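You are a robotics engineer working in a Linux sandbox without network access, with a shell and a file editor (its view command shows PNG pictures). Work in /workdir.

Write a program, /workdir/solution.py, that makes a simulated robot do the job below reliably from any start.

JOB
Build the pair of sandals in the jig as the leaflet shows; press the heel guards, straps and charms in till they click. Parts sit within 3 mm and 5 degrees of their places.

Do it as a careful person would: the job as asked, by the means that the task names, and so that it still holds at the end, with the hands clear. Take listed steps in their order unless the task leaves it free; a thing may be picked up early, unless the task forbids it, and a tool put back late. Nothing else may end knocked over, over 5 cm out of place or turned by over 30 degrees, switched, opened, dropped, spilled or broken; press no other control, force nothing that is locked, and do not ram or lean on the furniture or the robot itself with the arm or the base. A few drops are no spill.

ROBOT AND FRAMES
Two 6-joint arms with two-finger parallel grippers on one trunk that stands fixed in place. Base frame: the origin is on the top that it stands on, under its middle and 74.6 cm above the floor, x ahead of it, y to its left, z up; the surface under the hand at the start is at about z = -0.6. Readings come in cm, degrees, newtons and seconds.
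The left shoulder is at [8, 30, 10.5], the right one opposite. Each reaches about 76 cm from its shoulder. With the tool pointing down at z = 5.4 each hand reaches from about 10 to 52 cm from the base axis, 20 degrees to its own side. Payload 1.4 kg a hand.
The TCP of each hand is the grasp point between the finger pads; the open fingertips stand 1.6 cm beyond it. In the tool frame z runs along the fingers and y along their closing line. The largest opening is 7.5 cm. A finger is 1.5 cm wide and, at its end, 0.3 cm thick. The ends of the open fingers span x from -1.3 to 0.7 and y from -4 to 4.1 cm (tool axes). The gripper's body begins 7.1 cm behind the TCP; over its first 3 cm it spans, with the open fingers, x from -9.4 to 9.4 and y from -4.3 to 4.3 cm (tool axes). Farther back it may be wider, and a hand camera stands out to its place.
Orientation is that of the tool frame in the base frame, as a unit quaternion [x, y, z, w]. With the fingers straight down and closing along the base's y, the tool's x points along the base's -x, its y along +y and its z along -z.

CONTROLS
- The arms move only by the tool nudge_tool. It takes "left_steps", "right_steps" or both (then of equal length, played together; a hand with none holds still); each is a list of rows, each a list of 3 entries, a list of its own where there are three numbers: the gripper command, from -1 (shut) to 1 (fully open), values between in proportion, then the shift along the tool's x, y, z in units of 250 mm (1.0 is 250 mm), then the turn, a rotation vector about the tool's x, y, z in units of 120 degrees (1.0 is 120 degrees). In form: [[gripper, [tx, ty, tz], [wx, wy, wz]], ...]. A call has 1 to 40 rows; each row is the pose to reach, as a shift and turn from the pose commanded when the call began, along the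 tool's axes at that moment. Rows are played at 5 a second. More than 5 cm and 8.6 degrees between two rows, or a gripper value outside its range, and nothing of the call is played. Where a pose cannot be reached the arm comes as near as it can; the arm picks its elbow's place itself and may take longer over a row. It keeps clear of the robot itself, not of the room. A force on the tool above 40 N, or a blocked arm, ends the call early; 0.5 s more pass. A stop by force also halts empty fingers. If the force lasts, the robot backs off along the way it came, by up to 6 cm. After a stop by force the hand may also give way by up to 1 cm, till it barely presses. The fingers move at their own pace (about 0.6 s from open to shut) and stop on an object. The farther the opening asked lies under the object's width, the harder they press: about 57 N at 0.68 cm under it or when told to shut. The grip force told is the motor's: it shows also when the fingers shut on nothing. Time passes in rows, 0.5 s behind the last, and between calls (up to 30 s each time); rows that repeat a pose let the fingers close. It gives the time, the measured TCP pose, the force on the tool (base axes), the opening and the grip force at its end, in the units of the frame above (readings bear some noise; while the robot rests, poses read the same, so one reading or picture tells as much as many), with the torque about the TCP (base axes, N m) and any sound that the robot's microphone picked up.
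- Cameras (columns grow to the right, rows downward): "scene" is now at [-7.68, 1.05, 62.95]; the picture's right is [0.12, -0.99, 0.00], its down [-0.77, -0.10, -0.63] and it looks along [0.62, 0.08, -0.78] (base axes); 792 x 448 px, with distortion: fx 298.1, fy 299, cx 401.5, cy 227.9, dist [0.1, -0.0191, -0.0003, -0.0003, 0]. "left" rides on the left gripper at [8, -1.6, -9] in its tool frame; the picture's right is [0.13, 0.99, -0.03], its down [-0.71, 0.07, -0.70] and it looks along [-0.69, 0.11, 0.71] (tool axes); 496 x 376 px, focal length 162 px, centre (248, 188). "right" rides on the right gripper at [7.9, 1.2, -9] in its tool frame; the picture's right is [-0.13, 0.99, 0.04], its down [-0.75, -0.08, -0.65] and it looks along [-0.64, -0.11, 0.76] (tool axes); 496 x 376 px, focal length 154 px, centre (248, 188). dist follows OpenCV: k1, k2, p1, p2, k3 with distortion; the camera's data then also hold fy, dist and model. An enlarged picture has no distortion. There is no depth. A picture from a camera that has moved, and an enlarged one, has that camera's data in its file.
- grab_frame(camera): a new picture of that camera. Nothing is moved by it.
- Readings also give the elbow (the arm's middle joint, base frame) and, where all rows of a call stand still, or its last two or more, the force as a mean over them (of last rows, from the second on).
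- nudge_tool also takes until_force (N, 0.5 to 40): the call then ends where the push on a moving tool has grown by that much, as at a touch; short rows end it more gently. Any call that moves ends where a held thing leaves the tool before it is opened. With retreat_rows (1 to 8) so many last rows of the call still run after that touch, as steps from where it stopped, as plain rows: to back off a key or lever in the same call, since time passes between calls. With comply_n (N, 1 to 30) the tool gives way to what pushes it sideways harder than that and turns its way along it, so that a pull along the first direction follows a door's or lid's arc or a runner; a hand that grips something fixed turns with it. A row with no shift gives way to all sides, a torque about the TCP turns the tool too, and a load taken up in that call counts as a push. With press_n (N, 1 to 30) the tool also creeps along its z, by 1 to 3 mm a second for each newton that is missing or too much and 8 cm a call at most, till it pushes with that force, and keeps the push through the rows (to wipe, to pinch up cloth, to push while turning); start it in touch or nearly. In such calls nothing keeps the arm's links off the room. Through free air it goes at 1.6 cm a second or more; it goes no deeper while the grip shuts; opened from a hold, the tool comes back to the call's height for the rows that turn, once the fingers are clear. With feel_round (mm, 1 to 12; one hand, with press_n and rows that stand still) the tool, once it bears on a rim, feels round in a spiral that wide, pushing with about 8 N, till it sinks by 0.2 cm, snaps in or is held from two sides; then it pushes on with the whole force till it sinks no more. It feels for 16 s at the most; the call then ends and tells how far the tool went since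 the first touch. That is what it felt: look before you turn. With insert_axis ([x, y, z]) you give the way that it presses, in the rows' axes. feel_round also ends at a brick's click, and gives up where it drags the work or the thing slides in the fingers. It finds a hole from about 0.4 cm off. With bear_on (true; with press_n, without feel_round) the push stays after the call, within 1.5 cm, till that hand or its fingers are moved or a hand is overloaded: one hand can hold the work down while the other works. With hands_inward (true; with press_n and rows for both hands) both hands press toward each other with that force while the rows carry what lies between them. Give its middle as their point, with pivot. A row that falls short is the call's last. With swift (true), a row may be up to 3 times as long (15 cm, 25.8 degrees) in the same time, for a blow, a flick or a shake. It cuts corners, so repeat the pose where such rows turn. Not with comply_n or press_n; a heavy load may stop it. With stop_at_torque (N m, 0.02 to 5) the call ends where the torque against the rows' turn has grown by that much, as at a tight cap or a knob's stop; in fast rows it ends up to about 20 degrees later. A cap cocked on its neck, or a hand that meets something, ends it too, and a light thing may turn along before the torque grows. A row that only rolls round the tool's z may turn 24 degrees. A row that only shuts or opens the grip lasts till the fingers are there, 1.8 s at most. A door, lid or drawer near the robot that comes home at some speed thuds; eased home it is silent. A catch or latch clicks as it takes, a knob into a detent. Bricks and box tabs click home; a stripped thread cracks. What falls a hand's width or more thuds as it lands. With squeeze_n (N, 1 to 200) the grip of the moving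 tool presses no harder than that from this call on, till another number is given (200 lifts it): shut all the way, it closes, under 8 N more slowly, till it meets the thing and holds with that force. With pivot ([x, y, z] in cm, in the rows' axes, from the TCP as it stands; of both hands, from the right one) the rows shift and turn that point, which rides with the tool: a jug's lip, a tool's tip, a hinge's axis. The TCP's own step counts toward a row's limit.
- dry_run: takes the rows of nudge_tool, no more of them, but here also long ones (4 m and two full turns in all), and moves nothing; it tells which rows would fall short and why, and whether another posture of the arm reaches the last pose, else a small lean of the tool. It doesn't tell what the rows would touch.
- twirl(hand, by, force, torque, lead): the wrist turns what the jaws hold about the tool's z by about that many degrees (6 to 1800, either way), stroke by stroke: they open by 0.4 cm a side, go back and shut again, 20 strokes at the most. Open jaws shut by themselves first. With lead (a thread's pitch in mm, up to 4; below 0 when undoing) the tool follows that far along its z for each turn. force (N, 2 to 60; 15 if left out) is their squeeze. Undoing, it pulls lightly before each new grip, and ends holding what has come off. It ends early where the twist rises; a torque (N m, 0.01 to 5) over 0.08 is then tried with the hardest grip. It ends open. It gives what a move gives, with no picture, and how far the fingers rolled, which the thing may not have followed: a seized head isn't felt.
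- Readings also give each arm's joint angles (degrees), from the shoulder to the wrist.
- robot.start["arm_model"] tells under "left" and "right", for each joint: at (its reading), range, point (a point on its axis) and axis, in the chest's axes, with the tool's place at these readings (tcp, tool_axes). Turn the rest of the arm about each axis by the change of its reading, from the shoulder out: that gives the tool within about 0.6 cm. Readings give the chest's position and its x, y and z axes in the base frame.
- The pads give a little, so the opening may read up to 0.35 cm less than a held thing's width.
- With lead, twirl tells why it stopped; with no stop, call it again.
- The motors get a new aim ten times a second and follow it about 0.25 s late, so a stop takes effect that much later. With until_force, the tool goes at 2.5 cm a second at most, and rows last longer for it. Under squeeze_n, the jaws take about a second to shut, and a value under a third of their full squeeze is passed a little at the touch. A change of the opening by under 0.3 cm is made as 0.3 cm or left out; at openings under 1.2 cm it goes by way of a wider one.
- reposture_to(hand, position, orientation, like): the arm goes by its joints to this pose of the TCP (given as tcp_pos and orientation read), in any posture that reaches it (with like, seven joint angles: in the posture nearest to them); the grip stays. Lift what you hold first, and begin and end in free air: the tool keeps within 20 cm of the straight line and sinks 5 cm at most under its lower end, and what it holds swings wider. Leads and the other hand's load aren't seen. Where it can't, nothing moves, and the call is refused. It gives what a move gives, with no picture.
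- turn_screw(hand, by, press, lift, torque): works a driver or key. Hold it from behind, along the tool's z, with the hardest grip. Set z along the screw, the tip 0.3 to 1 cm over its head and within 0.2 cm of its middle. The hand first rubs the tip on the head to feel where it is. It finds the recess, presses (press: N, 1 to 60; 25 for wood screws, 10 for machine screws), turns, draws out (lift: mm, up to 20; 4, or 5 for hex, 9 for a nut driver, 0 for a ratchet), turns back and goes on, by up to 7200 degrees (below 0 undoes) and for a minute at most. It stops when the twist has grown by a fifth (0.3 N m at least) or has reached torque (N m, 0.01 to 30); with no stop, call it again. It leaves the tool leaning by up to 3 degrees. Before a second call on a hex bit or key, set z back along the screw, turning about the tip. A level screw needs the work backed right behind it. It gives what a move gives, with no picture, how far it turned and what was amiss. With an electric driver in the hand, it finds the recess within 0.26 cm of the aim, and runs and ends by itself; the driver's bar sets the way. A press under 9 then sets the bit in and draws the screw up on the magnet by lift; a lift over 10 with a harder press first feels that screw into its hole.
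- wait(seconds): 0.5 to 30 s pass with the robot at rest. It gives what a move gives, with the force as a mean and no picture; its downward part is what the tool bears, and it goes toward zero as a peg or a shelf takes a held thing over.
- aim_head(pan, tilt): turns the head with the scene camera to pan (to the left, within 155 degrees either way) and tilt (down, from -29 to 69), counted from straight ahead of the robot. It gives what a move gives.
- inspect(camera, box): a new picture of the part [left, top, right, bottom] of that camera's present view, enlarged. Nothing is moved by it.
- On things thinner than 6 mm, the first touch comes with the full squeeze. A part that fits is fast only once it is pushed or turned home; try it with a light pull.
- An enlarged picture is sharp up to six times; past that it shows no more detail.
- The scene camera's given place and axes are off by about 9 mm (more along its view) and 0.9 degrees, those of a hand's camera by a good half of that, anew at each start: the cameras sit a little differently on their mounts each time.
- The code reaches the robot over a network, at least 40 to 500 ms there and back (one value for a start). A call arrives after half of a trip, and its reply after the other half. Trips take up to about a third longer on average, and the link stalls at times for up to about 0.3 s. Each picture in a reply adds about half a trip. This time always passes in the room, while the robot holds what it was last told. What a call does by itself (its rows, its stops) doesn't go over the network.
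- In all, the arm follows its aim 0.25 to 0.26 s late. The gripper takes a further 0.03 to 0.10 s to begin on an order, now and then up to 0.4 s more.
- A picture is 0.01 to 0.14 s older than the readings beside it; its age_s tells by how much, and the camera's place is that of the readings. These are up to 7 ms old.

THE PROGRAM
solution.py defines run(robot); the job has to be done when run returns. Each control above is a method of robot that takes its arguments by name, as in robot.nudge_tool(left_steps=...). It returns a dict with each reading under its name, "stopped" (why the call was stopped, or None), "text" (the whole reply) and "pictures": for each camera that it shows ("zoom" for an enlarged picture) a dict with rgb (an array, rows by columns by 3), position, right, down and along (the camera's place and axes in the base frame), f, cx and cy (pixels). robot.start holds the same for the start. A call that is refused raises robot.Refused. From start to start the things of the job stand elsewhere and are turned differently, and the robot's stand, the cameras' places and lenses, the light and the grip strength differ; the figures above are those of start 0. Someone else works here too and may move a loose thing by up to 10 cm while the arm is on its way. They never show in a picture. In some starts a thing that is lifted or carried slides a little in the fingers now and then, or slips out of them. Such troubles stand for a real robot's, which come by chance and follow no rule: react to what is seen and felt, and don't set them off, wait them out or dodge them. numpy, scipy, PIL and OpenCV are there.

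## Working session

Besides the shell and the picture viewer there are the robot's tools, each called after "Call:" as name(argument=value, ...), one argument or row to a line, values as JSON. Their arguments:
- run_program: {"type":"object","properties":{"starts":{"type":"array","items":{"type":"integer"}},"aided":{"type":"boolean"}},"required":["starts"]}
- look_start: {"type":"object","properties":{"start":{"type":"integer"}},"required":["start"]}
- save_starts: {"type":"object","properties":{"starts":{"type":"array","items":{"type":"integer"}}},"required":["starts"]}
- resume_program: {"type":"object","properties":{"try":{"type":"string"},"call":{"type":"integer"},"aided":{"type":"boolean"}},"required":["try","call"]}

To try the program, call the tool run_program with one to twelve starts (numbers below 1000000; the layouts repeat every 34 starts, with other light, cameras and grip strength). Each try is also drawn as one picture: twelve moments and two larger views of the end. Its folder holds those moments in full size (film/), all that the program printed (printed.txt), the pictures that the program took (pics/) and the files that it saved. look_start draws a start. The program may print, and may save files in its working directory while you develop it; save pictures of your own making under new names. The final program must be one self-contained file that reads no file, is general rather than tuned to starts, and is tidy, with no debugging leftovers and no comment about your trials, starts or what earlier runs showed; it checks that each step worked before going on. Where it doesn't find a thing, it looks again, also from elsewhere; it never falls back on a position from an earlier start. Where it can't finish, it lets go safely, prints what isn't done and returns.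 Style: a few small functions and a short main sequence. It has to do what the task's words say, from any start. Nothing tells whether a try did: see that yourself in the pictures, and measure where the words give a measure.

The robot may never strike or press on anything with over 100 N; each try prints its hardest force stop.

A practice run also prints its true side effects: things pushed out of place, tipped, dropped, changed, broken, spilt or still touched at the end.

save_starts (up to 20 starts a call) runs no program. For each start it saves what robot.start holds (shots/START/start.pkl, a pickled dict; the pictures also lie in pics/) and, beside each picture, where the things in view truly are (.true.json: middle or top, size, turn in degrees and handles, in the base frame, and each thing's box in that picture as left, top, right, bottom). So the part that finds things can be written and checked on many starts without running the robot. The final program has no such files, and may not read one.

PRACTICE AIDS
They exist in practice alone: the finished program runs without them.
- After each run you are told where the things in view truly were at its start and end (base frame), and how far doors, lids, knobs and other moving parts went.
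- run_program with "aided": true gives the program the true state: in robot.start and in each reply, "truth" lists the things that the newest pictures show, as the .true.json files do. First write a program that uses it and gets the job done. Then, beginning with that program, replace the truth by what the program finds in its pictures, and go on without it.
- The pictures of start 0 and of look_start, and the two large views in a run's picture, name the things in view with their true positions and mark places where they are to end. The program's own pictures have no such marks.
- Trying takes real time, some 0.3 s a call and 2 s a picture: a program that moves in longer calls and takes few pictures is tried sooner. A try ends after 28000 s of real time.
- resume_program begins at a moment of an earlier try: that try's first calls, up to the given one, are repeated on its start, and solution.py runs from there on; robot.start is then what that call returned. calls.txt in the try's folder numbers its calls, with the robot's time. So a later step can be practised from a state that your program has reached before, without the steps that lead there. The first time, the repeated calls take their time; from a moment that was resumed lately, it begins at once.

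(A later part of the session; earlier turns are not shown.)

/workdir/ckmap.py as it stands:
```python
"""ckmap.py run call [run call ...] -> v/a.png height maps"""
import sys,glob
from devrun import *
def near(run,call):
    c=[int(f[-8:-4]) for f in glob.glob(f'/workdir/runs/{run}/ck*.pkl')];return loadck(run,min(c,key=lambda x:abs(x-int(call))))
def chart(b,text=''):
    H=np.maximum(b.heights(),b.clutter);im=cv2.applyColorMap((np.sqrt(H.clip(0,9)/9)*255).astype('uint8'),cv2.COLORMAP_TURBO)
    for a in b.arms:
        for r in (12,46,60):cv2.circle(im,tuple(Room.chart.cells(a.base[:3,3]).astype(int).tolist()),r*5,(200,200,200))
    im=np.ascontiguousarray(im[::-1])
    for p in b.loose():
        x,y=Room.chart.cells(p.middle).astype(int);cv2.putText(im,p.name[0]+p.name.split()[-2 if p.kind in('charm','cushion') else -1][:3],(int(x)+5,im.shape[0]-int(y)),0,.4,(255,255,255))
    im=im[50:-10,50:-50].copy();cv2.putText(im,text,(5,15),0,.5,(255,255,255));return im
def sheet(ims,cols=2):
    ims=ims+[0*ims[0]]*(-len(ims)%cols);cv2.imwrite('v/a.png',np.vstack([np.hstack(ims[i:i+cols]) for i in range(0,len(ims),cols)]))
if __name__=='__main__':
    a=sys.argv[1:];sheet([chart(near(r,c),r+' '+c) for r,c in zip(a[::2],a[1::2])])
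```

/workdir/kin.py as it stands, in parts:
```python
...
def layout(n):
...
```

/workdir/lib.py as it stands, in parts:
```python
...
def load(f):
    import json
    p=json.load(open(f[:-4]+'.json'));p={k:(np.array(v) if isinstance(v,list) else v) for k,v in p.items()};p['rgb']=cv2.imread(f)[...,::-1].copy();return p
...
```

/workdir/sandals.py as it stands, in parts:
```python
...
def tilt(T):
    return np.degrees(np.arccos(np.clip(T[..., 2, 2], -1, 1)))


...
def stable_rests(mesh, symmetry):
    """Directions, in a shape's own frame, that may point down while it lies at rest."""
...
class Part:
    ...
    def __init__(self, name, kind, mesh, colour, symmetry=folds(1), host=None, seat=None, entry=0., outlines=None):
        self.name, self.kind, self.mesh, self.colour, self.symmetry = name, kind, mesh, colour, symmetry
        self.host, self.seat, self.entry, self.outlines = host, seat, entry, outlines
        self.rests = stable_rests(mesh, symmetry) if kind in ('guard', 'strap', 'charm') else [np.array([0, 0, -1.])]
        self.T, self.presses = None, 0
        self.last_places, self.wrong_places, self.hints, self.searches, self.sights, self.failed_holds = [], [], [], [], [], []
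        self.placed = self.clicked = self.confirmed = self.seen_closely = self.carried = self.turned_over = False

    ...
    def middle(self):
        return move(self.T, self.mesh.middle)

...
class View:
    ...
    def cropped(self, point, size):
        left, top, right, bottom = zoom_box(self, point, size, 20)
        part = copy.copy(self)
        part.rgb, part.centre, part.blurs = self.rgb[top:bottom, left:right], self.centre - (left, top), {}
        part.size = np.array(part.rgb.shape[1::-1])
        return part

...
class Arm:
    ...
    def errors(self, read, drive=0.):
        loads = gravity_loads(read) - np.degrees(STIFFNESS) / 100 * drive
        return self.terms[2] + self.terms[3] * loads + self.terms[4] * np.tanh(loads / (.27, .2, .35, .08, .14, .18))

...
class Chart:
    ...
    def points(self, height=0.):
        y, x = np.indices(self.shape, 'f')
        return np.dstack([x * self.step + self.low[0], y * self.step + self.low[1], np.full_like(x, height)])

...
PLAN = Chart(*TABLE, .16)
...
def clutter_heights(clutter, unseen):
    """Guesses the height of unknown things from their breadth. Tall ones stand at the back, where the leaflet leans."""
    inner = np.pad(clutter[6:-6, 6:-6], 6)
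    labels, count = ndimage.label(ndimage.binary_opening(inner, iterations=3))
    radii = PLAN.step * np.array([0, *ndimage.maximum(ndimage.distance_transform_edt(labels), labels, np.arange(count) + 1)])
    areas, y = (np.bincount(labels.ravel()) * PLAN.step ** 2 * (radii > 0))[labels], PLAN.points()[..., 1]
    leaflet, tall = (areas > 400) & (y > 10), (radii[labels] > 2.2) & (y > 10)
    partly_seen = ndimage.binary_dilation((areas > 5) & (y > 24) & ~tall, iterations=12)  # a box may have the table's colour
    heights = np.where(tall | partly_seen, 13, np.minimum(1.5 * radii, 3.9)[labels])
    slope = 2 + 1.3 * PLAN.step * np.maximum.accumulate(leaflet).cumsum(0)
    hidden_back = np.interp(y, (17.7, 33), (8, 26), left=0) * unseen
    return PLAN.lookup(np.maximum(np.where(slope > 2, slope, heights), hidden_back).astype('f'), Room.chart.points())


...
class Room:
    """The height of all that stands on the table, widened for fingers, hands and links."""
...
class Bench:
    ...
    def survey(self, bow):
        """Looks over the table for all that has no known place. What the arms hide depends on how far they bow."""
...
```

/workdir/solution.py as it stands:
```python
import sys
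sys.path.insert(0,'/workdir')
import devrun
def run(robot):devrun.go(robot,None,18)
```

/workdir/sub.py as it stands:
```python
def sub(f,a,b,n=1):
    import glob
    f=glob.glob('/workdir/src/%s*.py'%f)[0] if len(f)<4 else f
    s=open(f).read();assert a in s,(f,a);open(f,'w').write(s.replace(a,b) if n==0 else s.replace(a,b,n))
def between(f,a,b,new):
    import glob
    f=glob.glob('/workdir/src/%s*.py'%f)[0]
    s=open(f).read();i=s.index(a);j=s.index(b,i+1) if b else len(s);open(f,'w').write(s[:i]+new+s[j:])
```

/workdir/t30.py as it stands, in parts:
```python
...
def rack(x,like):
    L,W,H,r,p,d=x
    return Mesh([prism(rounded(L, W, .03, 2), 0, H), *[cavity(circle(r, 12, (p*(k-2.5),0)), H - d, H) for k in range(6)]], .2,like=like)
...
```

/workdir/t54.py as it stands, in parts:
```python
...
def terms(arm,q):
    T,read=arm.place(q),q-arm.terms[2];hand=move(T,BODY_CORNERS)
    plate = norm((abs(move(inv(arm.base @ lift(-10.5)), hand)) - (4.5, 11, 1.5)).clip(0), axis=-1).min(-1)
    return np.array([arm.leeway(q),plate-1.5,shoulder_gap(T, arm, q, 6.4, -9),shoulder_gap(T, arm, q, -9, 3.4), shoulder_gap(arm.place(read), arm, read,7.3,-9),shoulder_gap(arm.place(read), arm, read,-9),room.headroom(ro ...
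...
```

```bash
cd /workdir && cat src/4_arm.py; cat t75.py; cat K; cat kin.py; cat S; cat devrun.py; cat build.sh
```

```text
# ------------------------------------------------------------------ the arms

LINKS = [('z', (0, 0, 0)), ('y', (2, 0, 0)), ('y', (0, 0, 26.4)), ('y', (-6, 0, 24.5)), ('x', (0, 0, 7.4)), ('z', (0, 0, 0))]
TOOL = pose((4.4, 0, 16.63))
LIMITS = np.array([(-145, 145), (-88, 118), (24, 175), (-88, 88), (-88, 88), (-118, 118)])
FRICTION = np.array([.25, .7, -.55, .55, .55, .4])  # how far each joint trails its command, signed for dithering
STIFFNESS = np.array([2.44, 2.44, 2.44, .305, .305, .305])  # N cm per square degree
WIDEST, TIP = 7.5, 1.6
# A finger's cross-sections: z, back and front x, inner and outer y
FINGER = np.array([(TIP, -.5, .65, .005, .2), (-1.1, -3, .65, .08, .68), (-3, -5, .65, .2, 1.5), (-5.1, -9.5, .65, .28, 2.55)])


def chain(q):
    """Frames of the six joints and of the tool, in the arm's own frame."""
    frames = [np.eye(4)]
    for j, (axis, offset) in enumerate(LINKS):
        frames.append(frames[-1] @ pose(offset) @ turn(axis, q[..., j]))
    return np.stack(frames[1:] + [frames[-1] @ TOOL], -3)


def forward(q):
    return chain(q)[..., -1, :, :]


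def inverse(T):
    """Joint angles for tool poses in the arm's own frame; NaN where out of reach."""
    wrist = (T @ inv(TOOL))[..., :3, 3]
    q1 = np.arctan2(wrist[..., 1], wrist[..., 0])
    R = turn('z', -np.degrees(q1)) @ T
    pitch = (np.arctan2(R[..., 0, 2], R[..., 2, 2]) + np.pi / 4) % (2 * np.pi) - np.pi / 4
    x, z = norm(wrist[..., :2], axis=-1) - 2 - 7.4 * np.sin(pitch), wrist[..., 2] - 7.4 * np.cos(pitch)
    upper, fore = 26.4, np.hypot(6, 24.5)
    cos = (x * x + z * z - upper ** 2 - fore ** 2) / (2 * upper * fore)
    bend = np.arccos(np.where(abs(cos) < 1, cos, np.nan))
    q2 = np.arctan2(x, z) - np.arctan2(fore * np.sin(bend), upper + fore * np.cos(bend))
    q3 = bend + np.arctan2(6, 24.5)
    q5, q6 = -np.arcsin(np.clip(R[..., 1, 2], -1, 1)), np.arctan2(R[..., 1, 0], R[..., 1, 1])
    return np.degrees(np.stack([q1, q2, q3, pitch - q2 - q3, q5, q6], -1))


def leeway(q):
    """Degrees to the nearest joint limit; those of a nearly straight elbow add little reach and count less."""
    return np.nan_to_num(np.minimum((q - LIMITS[:, 0]) / (1, 1, 3, 1, 1, 1), LIMITS[:, 1] - q).min(-1), nan=-99)


def jacobian(q):
    """How the tool shifts and turns with each joint."""
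    places = forward(q + np.r_[np.zeros((1, 6)), .01 * np.eye(6)])
    return gap(places[0], places[1:]).T / .01


def gravity_loads(q):
    """Rough moments of the arm's weight about its joints."""
    frames = chain(q)
    places, axes = frames[..., :6, :3, 3], np.stack([frames[..., j, :3, 'xyz'.index(a)] for j, (a, _) in enumerate(LINKS)], -2)
    masses = np.array([0, .6, 1.1, .75, .65, .8])
    centres = np.concatenate([places[..., :5, :], move(frames[..., 5, :, :], [(0, 0, 8.8)])], -2)
    levers = np.einsum('jk,...kx->...jx', np.triu(np.ones((6, 6))) * masses, centres) - masses[::-1].cumsum()[::-1, None] * places
    return (np.cross(levers, (0, 0, -.1)) * axes).sum(-1)


def finger_rings(width, side):
    return [np.array([(x, side * (y + width / 2), z) for x, y in ((back, inner), (front, inner), (front, outer), (back, outer))])
            for z, back, front, inner, outer in FINGER]


def finger_triangles(width):
    return np.vstack([loft(*finger_rings(width, side)) for side in (-1, 1)])


def finger_points(width):
    """Points on both fingers, for one opening or many."""
    points = []
    for z in TIP - np.array([0, .25, .5, .8, 1.2, 1.8, 2.7, 3.6, 4.6, 5.7, 6.8]):
        back, front, inner, outer = (np.interp(-z, -FINGER[:, 0], column) for column in FINGER.T[1:])
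        points += itertools.product(np.linspace(back, front, 5), (-outer, -inner, inner, outer), [z])
    return points + np.sign(points) * (0, .5, 0) * np.asarray(width)[..., None, None]


SHUT_TIPS = finger_points(0)[:20]


class Arm:
    """One arm: what its motors read (`read`), where its joints truly are (`q`), and its moves."""

    # Calibration terms: base pose, camera mount, joint offsets, and the joints' sag and play under load
    USUAL = np.array([[0] * 6, [0] * 6, [0] * 6, [.02, .04, .02, .2, .22, .2], [.14, .33, .15, .1, .11, .14]])
    SPREAD = np.array([[1.5, 1.5, 1.5, 1, 1.5, 2], [.45, .45, .8, .5, .5, .5], [1e-3, 1, 1.5, 2, 2, 2],
                       [.01, .02, .06, .15, .15, .1], [.05, .12, .05, .08, .05, .05]])

    def __init__(self, robot, side, stand):
        self.robot, self.side, self.stand, self.other = robot, side, stand, None
        self.mounting = pose((6, 30 if side == 'left' else -30, 10.5))
        self.picture = robot.start['pictures'][side]
        self.given_base, self.given_mount = stand @ self.mounting, inv(self.tool_reading(robot.start)) @ inv(self.mounting) @ camera_pose(self.picture)
        self.sightings, self.touches, self.bias, self.opening, self.white = [], [], np.zeros(6), WIDEST, np.full(3, 150.)
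        self.load, self.grasp, self.span, self.clicked, self.barred = None, None, None, False, []
        self.use(self.USUAL)
        self.take_readings(robot.start)
        self.synchronise()
        self.home = self.q

    def use(self, terms):
        self.terms, self.base = terms, nudged(self.given_base, terms[0])
        self.mount = self.given_mount @ nudged(np.eye(4), terms[1])

    def errors(self, read, drive=0.):
        loads = gravity_loads(read) - np.degrees(STIFFNESS) / 100 * drive
        return self.terms[2] + self.terms[3] * loads + self.terms[4] * np.tanh(loads / (.27, .2, .35, .08, .14, .18))

    def tool_reading(self, reply):
        R = Rotation.from_quat(reply[self.side + '_orientation']).as_matrix()
        return inv(self.mounting) @ pose(reply[self.side + '_tcp_pos'], R)

    def take_readings(self, reply):
        """Blends the joint readings with the tool's finer position reading."""
        a, sign = reply[self.side + '_joint angles'], -1 if self.side == 'left' else 1
        read = np.array([sign * a[0], a[1], a[3], a[4], sign * (a[5] - 90), sign * a[6]])
        slopes, miss = jacobian(read), gap(forward(read), self.tool_reading(reply))
        trust = slopes.T / np.array([.015, .015, .015, .08, .08, .08]) ** 2
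        self.read = read + np.linalg.solve(np.eye(6) / .04 ** 2 + trust @ slopes, trust @ miss)
        self.reply, self.width = reply, reply[self.side + '_grip_width']

    def synchronise(self):
        """Commands the present pose outright, so that the next rows start from a known command."""
        self.command = self.read
        for back in (0, .5, 2):
            target = self.read.clip(LIMITS[:, 0] + back, LIMITS[:, 1] - back) - (0, 0, back, 0, 0, 0)
            T = self.mounting @ forward(target)
            try:
                self.take_readings(self.robot.reposture_to(
                    hand=self.side, position=T[:3, 3].tolist(), like=self.reply[self.side + '_joint angles'],
                    orientation=Rotation.from_matrix(T[:3, :3]).as_quat().tolist()))
            except self.robot.Refused:
                continue
            self.command = target
            return

    @property
    def q(self):
        return self.read + self.errors(self.read, self.command - self.read)

    @property
    def tool(self):
        return self.place(self.q)

    def place(self, q):
        return self.base @ forward(q)

    def joints(self, T):
        return inverse(inv(self.base) @ T)

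    def leeway(self, q):
        return leeway(q - self.terms[2])

    def calibrate(self):
        """Fits the arm's errors to all sightings and touches of the jig."""
        read, drive, seen = (np.array(column) for column in zip(*self.sightings))

        def misses(x):
            self.use(x.reshape(5, 6) * self.SPREAD + self.USUAL)
            placed = self.place(read + self.errors(read, drive)) @ self.mount @ seen
            felt = [move(self.place(at + self.errors(at, push)), finger_points(0))[:, 2].min() - JIG_TOP for at, push in self.touches]
            return np.r_[(gap(np.eye(4), placed) / [.05, .05, .05, .12, .12, .12]).ravel(), np.array(felt) / .015, x]
        best = least_squares(misses, ((self.terms - self.USUAL) / self.SPREAD).ravel(), loss='soft_l1', f_scale=2.5, max_nfev=20)
        misses(best.x)
        return best.fun[:6 * len(read)].reshape(-1, 6)  # DEV

    def rows(self, commands):
        steps = inv(forward(self.command)) @ forward(commands)
        return {self.side + '_steps': [[self.opening / 3.75 - 1, (s[:3, 3] / 25).tolist(), (w / 120).tolist()] for s, w in zip(steps, angles(steps))]}

    def play(self, commands, **options):
        for first in range(0, len(commands), 24):
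            part = np.array(commands[first:first + 24])
            try:
                self.take_readings(self.robot.nudge_tool(**self.rows(part), **options))
            except self.robot.Refused as refusal:
                self.synchronise()
                raise Trouble(refusal)
            self.command = part[-1]
            self.clicked |= any(sound in self.reply['text'] for sound in ('snap', 'click'))
            if self.reply['stopped'] or 'short' in self.reply['text']:
                why = self.reply['stopped'] or 'the arm fell short'
                log('STOP', self.reply['stopped'], self.reply['text'][:0], self.read, part[-1])  # DEV
                if not self.reply['stopped']:
                    self.barred.append(self.command + self.errors(self.command))
                for arm in self, self.other:  # a stop resets the commands of both
                    arm.take_readings(self.reply)
                    arm.synchronise()
                if 'squeeze_n' not in options:
                    raise Trouble(why)

    def commands(self, path):
        return path - self.errors(path - self.terms[2]) + self.bias

    def shake(self, path, strengths, extra=0., **options):
        """Follows the tool poses while all joints shake, by so many times their friction, and then stands still."""
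        q = self.joints(path)
        if self.leeway(q).min() < 0:
            raise Trouble('the %s arm cannot reach there' % self.side)
        commands = self.commands(q) + extra
        shakes = np.outer(strengths * (-1) ** np.arange(len(path)), FRICTION)
        self.play(np.vstack([commands + shakes, commands[-1:]]), **options)

    def glide(self, goal, settle=0, stride=.8, extra=0.):
        """Moves the tool straight to the goal; a fading shake of `settle` rows more takes out the joints' friction."""
        start = self.tool
        step = gap(start, goal)
        count = int(max(norm(step[:3]), norm(step[3:]) / 3) / stride) + 2
        shares = np.r_[np.linspace(0, 1, count + 1)[1:], np.ones(settle)]
        path = np.array([nudged(start, share * step) for share in shares])
        self.shake(path, np.r_[np.full(count, 2.5), np.linspace(2.8, 1, settle)], extra)

    def settle(self, goal, tolerance, points=((0, 0, TIP),)):
        """Glides to the goal till these points of the tool lie within the tolerance of their places."""
        for tried in range(4):
            if tried == 2 and (abs(self.joints(goal) - self.q) > .4 + abs(FRICTION)).any():
                self.synchronise()
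            self.glide(goal, 10)
            self.bias = (self.bias + .25 * (self.joints(goal) - self.q).clip(-.4, .4)).clip(-.35, .35)
            miss = norm((move(self.tool, points) - move(goal, points)) * (1, 1, .6), axis=1).max()
            log('  settle', miss, gap(goal, self.tool))  # DEV
            if miss < tolerance:
                break

    def rise(self, height):
        """Goes straight up, as far as the arm can."""
        goals = pose(np.outer(np.linspace(height, .2, 8), (0, 0, 1))) @ self.tool
        self.glide(goals[np.argmax(self.leeway(self.joints(goals)) > 1)], 1, .5)

    def give(self, T, point):
        """How far the joints give for each newton with which a point that rides with the tool presses down."""
        force, lever = -self.base[2, :3], self.base[:3, :3].T @ (point - T[:3, 3])
        return jacobian(self.joints(T)).T @ np.r_[force, np.radians(np.cross(lever, force))] / STIFFNESS

    def stir(self, T, point, reach, twist, force=3):
        """Presses lightly with the point while the tool circles round the pose and turns to and fro."""
        phase = np.linspace(0, 1, 22)
        size, way = abs(np.sin(np.pi * phase)) ** .5, np.exp(4j * np.pi * phase)
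        steps = np.c_[reach * way.real, reach * way.imag, np.zeros((22, 3)), twist * np.sin(6 * np.pi * phase)] * size[:, None]
        self.shake(np.array([nudged(T, step) for step in steps]), np.full(22, 2.8), force * self.give(T, point))

    def push(self, T, point, forces):
        """Presses straight down with the point, with these forces one after the other."""
        self.shake(np.array([T] * len(forces)), np.full(len(forces), 2.), np.outer(forces, self.give(T, point)))

    def touch_down(self, T, level):
        """Lowers the fingers from the pose till they touch a surface near this level. Returns the surface's height."""
        T = lift(level - .2 - move(T, finger_points(self.width))[:, 2].min()) @ T
        self.glide(T, 2, .4)
        self.push(T, move(T, (0, 0, TIP)), np.array([1, 2, 3, 3, 3, 3]))
        return move(self.tool, finger_points(self.width))[:, 2].min()

    def grip(self, opening, squeeze=200):
        self.opening = np.clip(opening, 0, WIDEST)
        self.play([self.command] * 3, squeeze_n=squeeze)

    def pinch(self, squeeze):
        """Shuts the fingers with this force, till a soft thing gives way no more."""
        for _ in range(4):
            before = self.width
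            self.grip(0, squeeze)
            if squeeze > 8 or before - self.width < .06:
                break

    def view(self, point, size):
        """An enlarged picture of the ball of this size around the point."""
        camera = self.tool @ self.mount
        reply = self.robot.inspect(camera=self.side, box=zoom_box(View(self.picture, camera), point, size, 31))
        LAST[:] = reply, self  # DEV
        return View(reply['pictures']['zoom'], camera, self.white)
import sys
args=[int(a) for a in sys.argv[1:]];sys.argv=sys.argv[:1]
from kin import *
def rolled(g,roll):
    return g._replace(pose=g.pose@lift(TIP-.5)@turn('x',roll)@lift(.5-TIP),opening=np.minimum(WIDEST,g.opening+.2))
def count(b,p,g,room):
    return sum(np.isfinite(workable(a,p.T[None],g._replace(),g.cost[None],room,1.5)).sum() for a in b.arms)
for n in args:
    b=bench(n);out=[]
    for a in b.arms:park(a,b.room())
    for p in b.parts:
        room=b.room(p);g=grasps_of(p)
        if count(b,p,g,room):continue
        keep=[(o,o.T) for o in b.parts if o is not p]
        for o,_ in keep:o.T=None
        bare=b.room(p)
        for o,T in keep:o.T=T
        if count(b,p,g,bare):continue
        r=[int(sum(count(b,p,rolled(g,s*k),bare) for s in (-1,1))) for k in (8,16,24)]
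        a=min(b.arms,key=lambda a:norm(p.middle-a.base[:3,3]));v=move(inv(a.base),p.middle)
        out.append('%s t%.0f (%.0f,%.0f) r%.0f a%.0f %s'%(p.name.replace(' charm','').replace(' cushion',''),tilt(p.T),*p.middle[:2],norm(v[:2]),np.degrees(np.arctan2(v[1],v[0])),r))
    print(n,' | '.join(out),flush=True)
#!/bin/bash
# K "layouts A" "layouts B" [flags] : two offline planner runs side by side
export OPENBLAS_NUM_THREADS=1; cd /workdir
(timeout 560 python3 kin.py $1 $3 > /tmp/k1.txt 2>&1 & timeout 560 python3 kin.py $2 $3 > /tmp/k2.txt 2>&1; wait); cat /tmp/k1.txt /tmp/k2.txt | grep -v "^ direct" | sed 's/\([0-9]\)\.[0-9]*/\1/g; s/  */ /g; s/pad.*//; s/ charm//; s/ heel//' | cut -c1-220
"""offline kinematic run of the whole planner: python3 kin.py layouts... [-v]"""
from dev import *
import sys,sandals,os
from t9 import things
S=sandals;LOG=[]
S.log=lambda *a:LOG.append(' '.join(str(round(float(x),1) if isinstance(x,(float,np.floating)) else x) for x in a))
S.print=lambda *a:0
def play(s,c,**k):s.read=s.command=np.array(c[-1]);s.width=s.opening if not s.load else s.width
def grip(s,o,q=200):s.opening=o;s.width=o or sys._getframe(1).f_locals.get('plan',Move(*[0]*6)).width
def sync(s):s.command=s.read
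Arm.play,Arm.grip,Arm.synchronise=play,grip,sync
def pinch(s,q):s.opening=0;s.width=sys._getframe(1).f_locals['plan'].width
Arm.pinch=pinch
def press(a,T,p,force):a.clicked=force>10;return a.clicked
S.press=press
S.refit=lambda b,a,t,sp,guess=None,*r,**k:(t.T if guess is None else guess[0],1.)
def recognise(b,a,p):
    if not in_its_host(p):
        r=np.concatenate(p.symmetry[:,:3,:3]@np.transpose(p.rests),1).T@p.T[:3,:3].T;m=pose(p.middle);p.T=m@righted(r[r[:,2].argmin()])@inv(m)@p.T
    b.confirm(p,p.T);return True
S.recognise=recognise
S.feel_beside=lambda *a:np.inf
def slide(b,p,f=S.slide):
    if f(b,p):c=pose(p.middle);p.T=c@turn('z',RANDOM.uniform(-25,25)*(p.mesh.size<5))@inv(c)@p.T;return True
S.slide=slide
def td(s,T,level):return level
Arm.touch_down=td
def find(s,p):raise Trouble('LOST '+p.name)
Bench.find=find
class Stuck(Exception):pass
def adv(b,p,f=S.advance):
    t=[l for l in LOG if 'TROUBLE' in l]
    if len(t)>2:raise Stuck
    f(b,p)
S.advance=adv
def install(b,p):
    for _ in range(12):
        attempt(b,S.advance,p)
        for o in b.parts[6:b.parts.index(p)]:o.placed=True
        if p.placed:return
    raise Trouble
def layout(n):
    f='/tmp/layout%d.pkl'%n
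    real=sorted(glob.glob('/workdir/layouts/%d.pkl'%n))
    if real and all(T is not None for T in pickle.load(open(real[0],'rb'))[1].values()):return pickle.load(open(real[0],'rb'))
    if os.path.exists(f):return pickle.load(open(f,'rb'))
    rack,parts=make_parts();r='runs/018_start%d'%n;R=np.random.default_rng(n)
    if os.path.exists(r):stand=[d for d in load(r) if d['tag']=='whole'][0]['stand'];F,U=pickle.load(open(r+'/found.pkl','rb'))
    else:
        pic=FakeRobot(n).start['pictures']['scene'];T,sc=find_jig(View(pic,camera_pose(pic)));stand=inv(T)
        U=((Room.chart.points()[...,1]>25)*10).astype('f');F={'rack':pose((0,14.5,0))}
    tr=things(n);z0=min(t['foot_top_z'][0] for t in tr);H=bare_table(stand);stamp(H,rack.mesh,F['rack'])
    for p in sorted(parts,key=lambda p:-p.mesh.size):
        key=[k for k in p.name.split() if not(p.kind=='cushion' and k in('left','right'))];m=[t for t in tr if all(k in t['name'] for k in key)]
        if F.get(p.name) is None:
            if m:t=m[0];tr.remove(t);at=move(stand,t['centre']);yaw=t['yaw']+heading(stand);rest=min(p.rests,key=lambda d:abs(tilt(righted(d))-t['tilt'])+d[1])
            else:
                free=ndimage.distance_transform_edt(H==0)*.2
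                while 1:
                    at=move(stand,(R.uniform(12,50),R.uniform(-45,45),0))
                    if Room.chart.lookup(free,at)>1.5 and at[1]<20:break
                yaw=R.uniform(0,360);rest=p.rests[R.integers(len(p.rests))]
            T=pose(at)@turn('z',yaw)@righted(rest)@pose(-p.mesh.middle);pts=move(T,p.mesh.points)
            F[p.name]=lift(-pts[:,2].min()+(Room.chart.lookup(H,pts).max() if p.kind=='charm' else 0))@T
        stamp(H,p.mesh,F[p.name])
    pickle.dump((stand,F,U),open(f,'wb'));return stand,F,U
def bench(n):
    stand,F,U=layout(n);b=Bench.__new__(Bench);b.stand=stand;b.arms=fake_arms(n,stand);b.rack,b.parts=make_parts();b.jig=b.parts[0].host;b.ground=bare_table(stand);b.clutter=U.astype('f');b.clutter[:340]=0;b.active=b.arms[1]
    for a in b.arms:a.home=a.q
    for p in [b.rack]+b.parts:p.T=F[p.name]
    for p in sorted([b.rack]+b.parts,key=lambda p:-p.mesh.size):p.T=b.at_rest(p,p.T)
    return b
if __name__=='__main__':
    for n in [int(a) for a in sys.argv[1:] if a[0]!='-']:
        b=bench(n);t0=time.time();out=[];total=0
        only=[int(a[2:]) for a in sys.argv if a[:2]=='-p']
        for i,p in enumerate(b.parts):
            if only and i not in only:p.T=p.seats[0];p.placed=True;continue
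            LOG.clear()
            try:install(b,p)
            except (Trouble,Stuck) as e:
                out.append('FAIL %s: %s'%(p.name,{l.split(p.name,1)[1][1:].replace(p.name,'it') for l in LOG if 'TROUBLE' in l}));p.T=p.seats[0];p.placed=True
                for a in b.arms:a.load=None
            else:out+=list({'(%s)'%l[8:] for l in LOG if 'TROUBLE' in l})
            k=sum(l.startswith(' shove') for l in LOG);out+=['[%d shove %s]'%(k,p.name)]*(k>0)
            total+=sum(l.startswith((' aside',' direct',' shove')) for l in LOG)
            if '-v' in sys.argv:print('\n'.join(l for l in LOG if l.startswith((' aside',' direct',' shove','TROUBLE'))))
        print(n,'%.0fs'%(time.time()-t0),total,'moves',' '.join(out).replace(' charm','').replace(' heel','').replace(' cushion','').replace('no hand gets at the','nohand'),flush=True)
#!/bin/sh
# S last [folder call] : dev solution.py
R=None; [ -n "$2" ] && R="('$2',$3)"
printf "import sys\nsys.path.insert(0,'/workdir')\nimport devrun\ndef run(robot):devrun.go(robot,$R,$1)\n" > /workdir/solution.py
"""dev wrapper: counts calls, pickles checkpoints; RESUME=(folder,call) continues from one"""
import re,pickle,sys,traceback,time
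import sandals
from sandals import *
class Counted:
    def __init__(s,robot):s.r=robot;s.start=robot.start;s.Refused=robot.Refused
    def __getattr__(s,n):
        f=getattr(s.r,n)
        def g(**k):
            COUNT[1]+=1
            r=f(**k);COUNT[2]=r.get('time_s',COUNT[2])
            if n in('nudge_tool','wait'):
                odd=[l for l in r['text'].split('\n') if not re.match(r'(left|right)(_tcp|_orien|_contact|_torque|_grip|_joint|_elbow|_mean| joints allow)|chest|head pan|time_s|stops so far',l)]
                if odd:log('   TEXT',' | '.join(odd)[:200])
            return r
        return g
def save(bench):
    R=bench.robot;bench.robot=None;keepers=[(a.robot,a.reply) for a in bench.arms]
    for a in bench.arms:a.robot=None;a.reply={k:v for k,v in a.reply.items() if k!='pictures'}
    M=[(p,p.mesh) for p in [bench.rack]+bench.parts]
    for p,m in M:p.mesh=None
    import gzip
    with gzip.open('ck%04d.pkl'%COUNT[1],'wb',1) as f:pickle.dump(bench,f)
    for p,m in M:p.mesh=m
    bench.robot=R
    for a in bench.arms:a.robot=R
def loadck(folder,call):
    import gzip;f='/workdir/runs/%s/ck%04d.pkl'%(folder,call)
    try:bench=pickle.load(gzip.open(f))
    except gzip.BadGzipFile:bench=pickle.load(open(f,'rb'))
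    rack,parts=make_parts()
    for p,n in zip([bench.rack]+bench.parts,[rack]+parts):
        p.mesh,p.seat,p.entry,p.rests=n.mesh,n.seat,n.entry,n.rests
        for k,v in n.__dict__.items():p.__dict__.setdefault(k,v)
    return bench
def reach(b,p):
    examine(b,p)
    if any(len(ways_to_take(a,p,b.room(p)).pose) for a in b.arms):p.ok=True
    else:set_aside(b,p)
def go(robot,resume=None,last=18,then=None):
    robot=Counted(robot);t0=time.time()
    if resume:
        bench=loadck(*resume);bench.robot=robot;COUNT[1]=resume[1]
        for a in bench.arms:a.robot=robot;a.clicked=False
    else:
        bench=Bench(robot);bench.prepare()
    todo=list(bench.parts[:last] if isinstance(last,int) else bench.parts if last=='reach' else [bench.parts[i] for i in last]);spent=Counter();skip=set();now=None;dumped=resume
    while 1:
        lost=[p for p in bench.parts if p not in skip and (p.T is None or p.kind=='charm' and not p.confirmed)]
        if not lost and not dumped:
            dumped=1;pickle.dump((bench.stand,{p.name:p.T for p in [bench.rack]+bench.parts},bench.clutter.astype('f2')),open('layout.pkl','wb'))
            if last=='reach':todo=[p for p in todo if p not in skip and not any(len(ways_to_take(a,p,bench.room(p)).pose) for a in bench.arms)]
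        left=[p for p in todo if p not in skip and (not hasattr(p,'ok') if last=='reach' else not p.placed and p.host.placed and not any(o in skip and o.host is p.host and o.T is not None and bench.jig.distance_to([o.middle])<0 for o in bench.parts))]
        if not left:break
        step,part=(examine,lost[0]) if lost else (reach if last=='reach' else advance,left[0])
        if part is not now and (not lost or part.T is None):now=part;log('==',part.name,'real %.0f cpu %.0f'%(time.time()-t0,time.process_time()))
        if spent[part]>(130 if last=='reach' else 330):skip.add(part);log('GAVE UP');continue
        if step is not examine:save(bench)
        c=COUNT[1]
        try:attempt(bench,step,part)
        except Exception:log('CRASH',traceback.format_exc());spent[part]+=100
        spent[part]+=max(COUNT[1]-c,12)
    log('ALL DONE');save(bench)
    bench.raise_arms()
#!/bin/sh
# sandals.py = all sections; ./build.sh final -> solution.py without DEV lines
export LC_ALL=C; cd /workdir; cat src/[0-9]*.py > sandals.py
[ "$1" = final ] && grep -v '# DEV' sandals.py | sed 's/, like=None//' > solution.py
python3 -c "import sandals"
```

```bash
cd /workdir && cat t60.py; cat src/1z_dev.py; ls runs | tail -40 | tr '\n' ' '; ls runs/053_start234 | grep -v "^ck" | tr '\n' ' '; du -sh runs; df -h . | tail -1; sed -n '/^def best_pose/,$p' src/3_vision.py
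```

```text
# replay surveys offline
from ckmap import *
import sandals
ims=[]
for run in sys.argv[1:]:
    b=near(run,0)
    for p in [b.rack]+b.parts:p.T=None;p.placed=False;p.wrong_places=[];p.carried=False
    b.clutter=(4.7 + 1.2 * (Room.chart.points()[..., 1] - 15).clip(0, 18)).astype('f');b.unseen=np.ones(PLAN.shape,bool)
    sandals.park=lambda *a:None;sandals.snap_plan=lambda *a:None;sandals.log=lambda *a:None
    for f in sorted(glob.glob(f'runs/{run}/plan*.pkl'))[:2]:
        d=pickle.load(open(f,'rb'));v=d['view'];v.rgb=cv2.imdecode(v.rgb,1)
        for a,q in zip(b.arms,d['q']):a.read=a.command=q-a.errors(q-a.terms[2])
        sandals.overview=lambda *a:v
        b.survey(0)
    print(run,[p.name for p in b.parts if p.T is None],[(s.__name__,np.round(w,1)) for s,w in []])
    ims.append(chart(b,run))
sheet(ims)
NOTE, LAST, COUNT = [''], [None, None], [0, 0, 0.]  # DEV
def log(*a):  # DEV
    np.set_printoptions(precision=2, suppress=True, linewidth=250)  # DEV
    with open('log.txt', 'a') as f: print('%d %.0fs' % (COUNT[1], COUNT[2]), *[round(float(x), 2) if isinstance(x, (float, np.floating)) else x for x in a], file=f)  # DEV
def snap(view, thing, T, blockers=None, squash=None):  # DEV
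    import pickle, os  # DEV
    os.makedirs('snaps', exist_ok=True); COUNT[0] += 1; v = copy.copy(view); v.blurs = {}; v.rgb = cv2.imencode('.png', view.rgb)[1]  # DEV
    pickle.dump(dict(view=v, name=thing.name, guess=thing.T, squash=squash, T=T, blockers=None if blockers is None else blockers.astype('f'), tool=LAST[1].tool, width=LAST[1].width, truth=LAST[0].get('truth')), open('snaps/%04d.pkl' % COUNT[1], 'wb'))  # DEV
def snap_plan(bench, view):  # DEV
    import pickle  # DEV
    im = np.ascontiguousarray(np.clip(from_above(view, PLAN, .6)[0] / view.white * 170, 0, 255).astype('uint8')[..., ::-1]); u = Room.chart.lookup(bench.clutter, PLAN.points())  # DEV
    im[u > 0] = im[u > 0] * .6 + np.where(u[u > 0, None] > 8, (0, 60, 100), (100, 0, 100))  # DEV
    for p in bench.things(): cv2.polylines(im, [PLAN.cells(p.outline).round().astype('int32')], 1, (255, 255, 0))  # DEV
    cv2.imwrite('plan%04d.png' % COUNT[1], im[::-1]); v = copy.copy(view); v.blurs = {}; v.rgb = cv2.imencode('.jpg', view.rgb, [1, 97])[1]  # DEV
    pickle.dump(dict(view=v, q=[a.q for a in bench.arms], stand=bench.stand, T={p.name: p.T for p in bench.things()}), open('plan%04d.pkl' % COUNT[1], 'wb'))  # DEV
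049_start154 049_start157 049_start159 049_start166 049_start168 050_start170 050_start171 050_start172 050_start173 050_start174 050_start175 050_start176 050_start177 050_start180 050_start186 051_start212 051_start213 051_start215 051_start216 051_start217 051_start218 051_start219 051_start221 051_start222 051_start223 051_start224 051_start227 052_start223 053_start225 053_start226 053_start228 053_start229 053_start230 053_start231 053_start232 053_start233 053_start234 053_start235 053_start236 053_start237 calls.txt film film.png layout.pkl log.txt pics plan0024.pkl plan0024.png plan0104.pkl plan0104.png printed.txt snaps solution.py 19G	runs
/dev/vda        252G   21G   61G  26% /
def best_pose(part, poses, view, reach, spread, tries=4, blockers=None):
    """The best fit among the poses that match best when slid across the view: its score, pose and share of edges."""
    scores, slid = search(part.mesh, poses, view, reach, part.colour, blockers)
    pixel = part.mesh.size * view.focal[0] / norm(slid[0, :3, 3] - view.T[:3, 3]) / 50
    scales = np.maximum(1, np.array([1.5, 1, .6, .3]) * pixel)
    fits = [fit(part.mesh, slid[i], [view], spread, blockers, scales) for i in np.argsort(-scores)[:tries]]
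    fitted = np.array([T for T, _ in fits])
    scores = (search(part.mesh, fitted, view, 0, part.colour, blockers)[0] + [share for _, share in fits]) / 2
    return scores.max(), *fits[scores.argmax()]
```

```bash
cd /workdir && export OPENBLAS_NUM_THREADS=1 && cat > e.py <<'E'
from sub import *
sub('2_',"""        self.rests = stable_rests(mesh, symmetry) if kind in ('guard', 'strap', 'charm') else [np.array([0, 0, -1.])]
""","""        self.rests = stable_rests(mesh, symmetry) if kind in ('guard', 'strap', 'charm') else [np.array([0, 0, -1.])]
        self.rests += [np.array([0, -1., 0])] * (kind == 'rack')
""")
sub('5_',"np.where(tall | partly_seen, 13,","np.where(tall | partly_seen, 10,")
E
python3 e.py && ./build.sh && cat > t78.py <<'E'
# rack pose in all saved surveys
from ckmap import *
import sandals
ims=[]
for run in sys.argv[1:]:
    b=near(run,0)
    for p in [b.rack]+b.parts:p.T=None;p.placed=False;p.wrong_places=[];p.carried=False
    b.parts=[]
    b.clutter=(4.7 + 1.2 * (Room.chart.points()[..., 1] - 15).clip(0, 18)).astype('f');b.unseen=np.ones(PLAN.shape,bool)
    sandals.park=lambda *a:None;sandals.snap_plan=lambda *a:None;sandals.log=lambda *a:None
    f=sorted(glob.glob(f'runs/{run}/plan*.pkl'))[0]
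    d=pickle.load(open(f,'rb'));v=d['view'];v.rgb=cv2.imdecode(v.rgb,1)
    for a,q in zip(b.arms,d['q']):a.read=a.command=q-a.errors(q-a.terms[2])
    sandals.overview=lambda *a:v
    rests=b.rack.rests;out=[]
    for r in ([rests[0]],[rests[1]],rests):
        b.rack.rests=r;b.rack.T=None;b.rack.hints=[];b.survey(0)
        out.append('none' if b.rack.T is None else '%.2f t%.0f (%.1f,%.1f)'%(max(h[0] for h in b.rack.hints),tilt(b.rack.T),*b.rack.middle[:2]))
    print(run,' | '.join(out),flush=True)
    c=v.cropped(np.array([0,14.5,0]),26).rgb;ims.append(cv2.resize(c[c.shape[0]//3:2*c.shape[0]//3,:,::-1],(480,160)))
while len(ims)%3:ims.append(ims[0]*0)
cv2.imwrite('v/a.png',((np.vstack([np.hstack(ims[i:i+3]) for i in range(0,len(ims),3)])/255.)**.6*255).astype('uint8'))
E
python3 t78.py $(ls runs | grep 053_) 050_start170 050_start171 050_start172
```

```text
053_start225 0.77 t3 (0.3,12.8) | 0.53 t91 (-0.0,12.0) | 0.77 t3 (0.3,12.8)
053_start226 0.82 t1 (3.2,16.2) | 0.64 t93 (3.1,15.5) | 0.82 t1 (3.2,16.2)
053_start228 0.88 t1 (1.9,14.5) | 0.70 t92 (2.0,13.9) | 0.88 t1 (1.9,14.5)
053_start229 0.88 t0 (0.0,14.9) | 0.73 t92 (0.1,14.2) | 0.88 t0 (0.0,14.9)
053_start230 0.75 t3 (2.6,15.4) | 0.90 t92 (2.6,14.6) | 0.90 t92 (2.6,14.6)
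053_start231 0.93 t1 (0.5,16.9) | 0.73 t91 (0.3,16.2) | 0.92 t1 (0.5,16.9)
053_start232 0.71 t3 (-1.1,14.7) | 0.87 t92 (-1.1,13.9) | 0.87 t92 (-1.1,13.9)
053_start233 0.84 t1 (3.0,14.3) | 0.67 t93 (2.3,13.5) | 0.84 t1 (3.0,14.3)
053_start234 0.75 t3 (-0.1,15.8) | 0.90 t91 (0.0,15.0) | 0.90 t91 (0.0,15.0)
053_start235 0.88 t1 (1.3,18.2) | 0.71 t91 (1.3,17.5) | 0.88 t1 (1.3,18.2)
053_start236 0.81 t1 (1.0,13.9) | 0.62 t93 (1.5,13.2) | 0.81 t1 (1.0,13.9)
053_start237 0.92 t0 (0.0,14.9) | 0.76 t92 (-0.1,14.2) | 0.92 t0 (0.0,14.9)
050_start170 0.84 t0 (-0.1,14.7) | 0.67 t92 (-0.3,14.0) | 0.84 t0 (-0.1,14.7)
050_start171 0.88 t1 (-1.5,17.5) | 0.71 t94 (-1.7,16.7) | 0.88 t1 (-1.5,17.5)
050_start172 0.88 t0 (0.4,16.2) | 0.68 t89 (-0.3,15.6) | 0.88 t0 (0.4,16.2)
```

View /workdir/v/a.png

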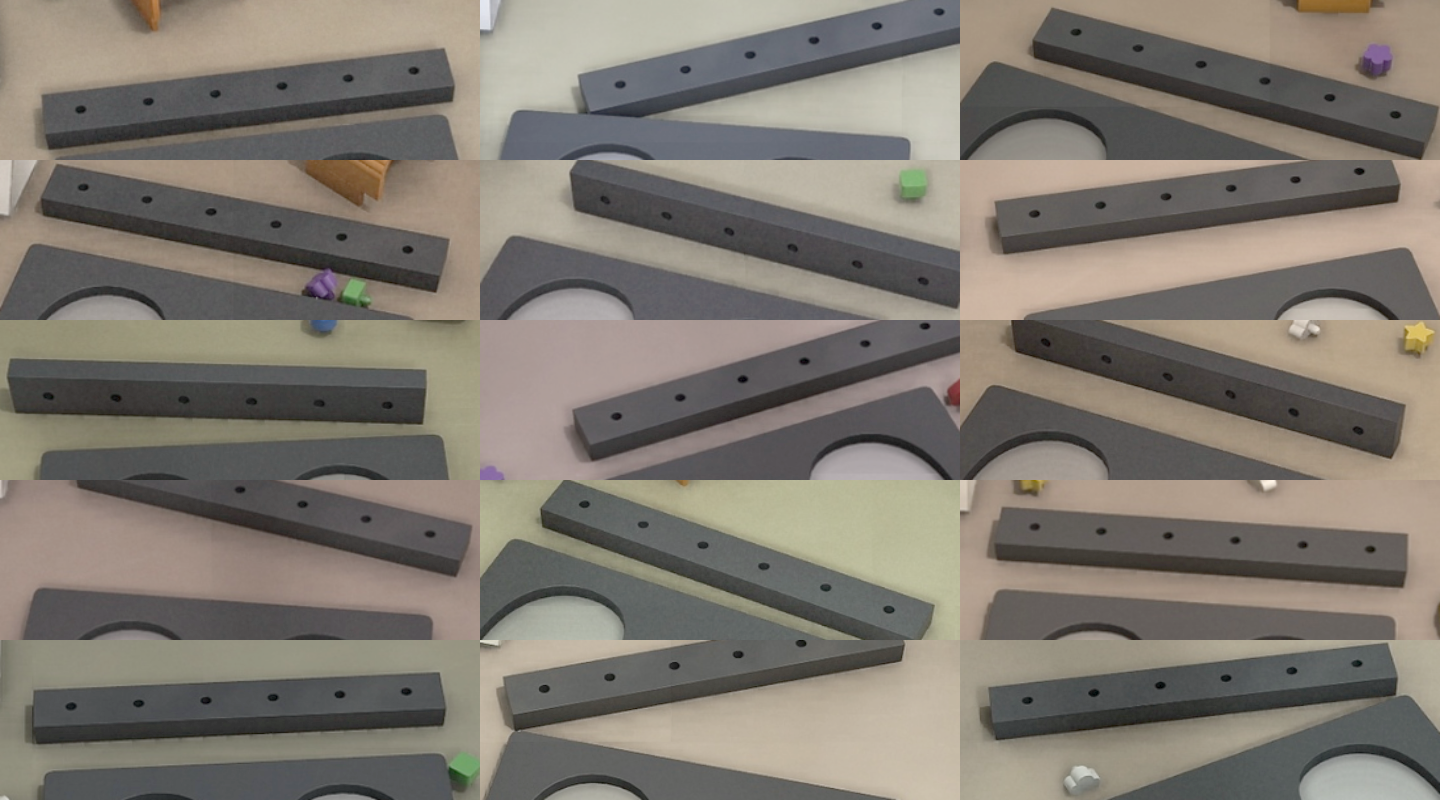

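```bash
cd /workdir && export OPENBLAS_NUM_THREADS=1 && cat > t79.py <<'E'
# refresh rack + box heights in layouts/*.pkl
from ckmap import *
import sandals,os
sandals.park=lambda *a:None;sandals.snap_plan=lambda *a:None;sandals.log=lambda *a:None
runs={int(r.split('start')[1])%34:r for r in sorted(os.listdir('runs')) if r>'046' and os.path.exists('runs/%s/layout.pkl'%r) and glob.glob('runs/%s/ck*'%r)}
for n in range(34):
    stand,F,U=pickle.load(open('layouts/%d.pkl'%n,'rb'));U[U==13]=10
    if n in runs:
        run=runs[n];b=near(run,0)
        b.rack.T=None;b.rack.wrong_places=[];b.parts=[]
        b.clutter=(4.7 + 1.2 * (Room.chart.points()[..., 1] - 15).clip(0, 18)).astype('f');b.unseen=np.ones(PLAN.shape,bool)
        d=pickle.load(open(sorted(glob.glob(f'runs/{run}/plan*.pkl'))[0],'rb'));v=d['view'];v.rgb=cv2.imdecode(v.rgb,1)
        for a,q in zip(b.arms,d['q']):a.read=a.command=q-a.errors(q-a.terms[2])
        sandals.overview=lambda *a:v
        b.survey(0)
        if b.rack.T is not None and tilt(b.rack.T)>45:F['rack']=b.rack.T;print(n,'side',end='; ')
        if b.rack.T is None:print(n,'none',end='; ')
    else:print(n,'norun',end='; ')
    pickle.dump((stand,F,U),open('layouts/%d.pkl'%n,'wb'))
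E
python3 t79.py; echo; (python3 t75.py $(seq 0 16) > /tmp/a.txt & python3 t75.py $(seq 17 33) > /tmp/b.txt; wait); cat /tmp/a.txt /tmp/b.txt
```

```text
18 side; 20 side; 26 side; 28 side; 30 side; 
0 right footbed t0 (24,20) r53 a4 [8, 0, 0] | teal strap t0 (28,-22) r11 a-10 [82, 147, 224] | white cloud t90 (-12,9) r45 a-27 [0, 0, 0]
1 right footbed t0 (22,-31) r17 a113 [0, 0, 0] | white cloud t90 (2,-1) r38 a-48 [0, 0, 0] | red heart t90 (23,-28) r15 a106 [0, 0, 0]
2 
3 left footbed t0 (25,19) r33 a10 [10, 0, 0]
4 right round t0 (-10,-18) r10 a26 [7, 0, 0] | white cloud t90 (-7,12) r39 a8 [0, 0, 0]
5 right sole t0 (45,9) r62 a-31 [0, 0, 20] | left round t0 (5,27) r64 a10 [0, 0, 0]
6 
7 
8 left round t0 (-12,-25) r9 a16 [0, 0, 0]
9 right square t0 (-25,-18) r8 a4 [0, 0, 0]
10 right round t0 (-5,-13) r9 a25 [0, 0, 0]
11 teal heel guard t90 (9,23) r63 a-25 [6, 6, 0]
12 left round t0 (1,26) r62 a-28 [0, 0, 0]
13 
14 
15 
16 red heart t90 (3,5) r40 a41 [0, 0, 0]
17 right round t0 (2,22) r62 a28 [1, 0, 0]
18 teal heel guard t90 (28,-30) r10 a162 [0, 0, 0]
19 teal heel guard t90 (-1,27) r59 a-20 [0, 22, 15]
20 
21 green diamond t0 (-9,24) r50 a-15 [0, 70, 65]
22 
23 left square t0 (-4,-21) r9 a-51 [0, 0, 0]
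24 
25 green diamond t90 (7,12) r52 a-31 [0, 0, 0] | purple flower t46 (5,12) r51 a-29 [0, 2, 14]
26 
27 
28 
29 white cloud t90 (5,26) r58 a12 [0, 0, 0]
30 left square t0 (-3,-26) r7 a-32 [0, 0, 0] | teal heel guard t90 (-9,22) r56 a-7 [2, 0, 0] | white cloud t90 (4,22) r56 a-20 [0, 0, 0]
31 
32 yellow star t0 (5,27) r63 a-21 [0, 9, 140]
33 orange strap t0 (3,28) r63 a19 [0, 0, 0] | white cloud t90 (3,21) r57 a23 [0, 0, 0]
```

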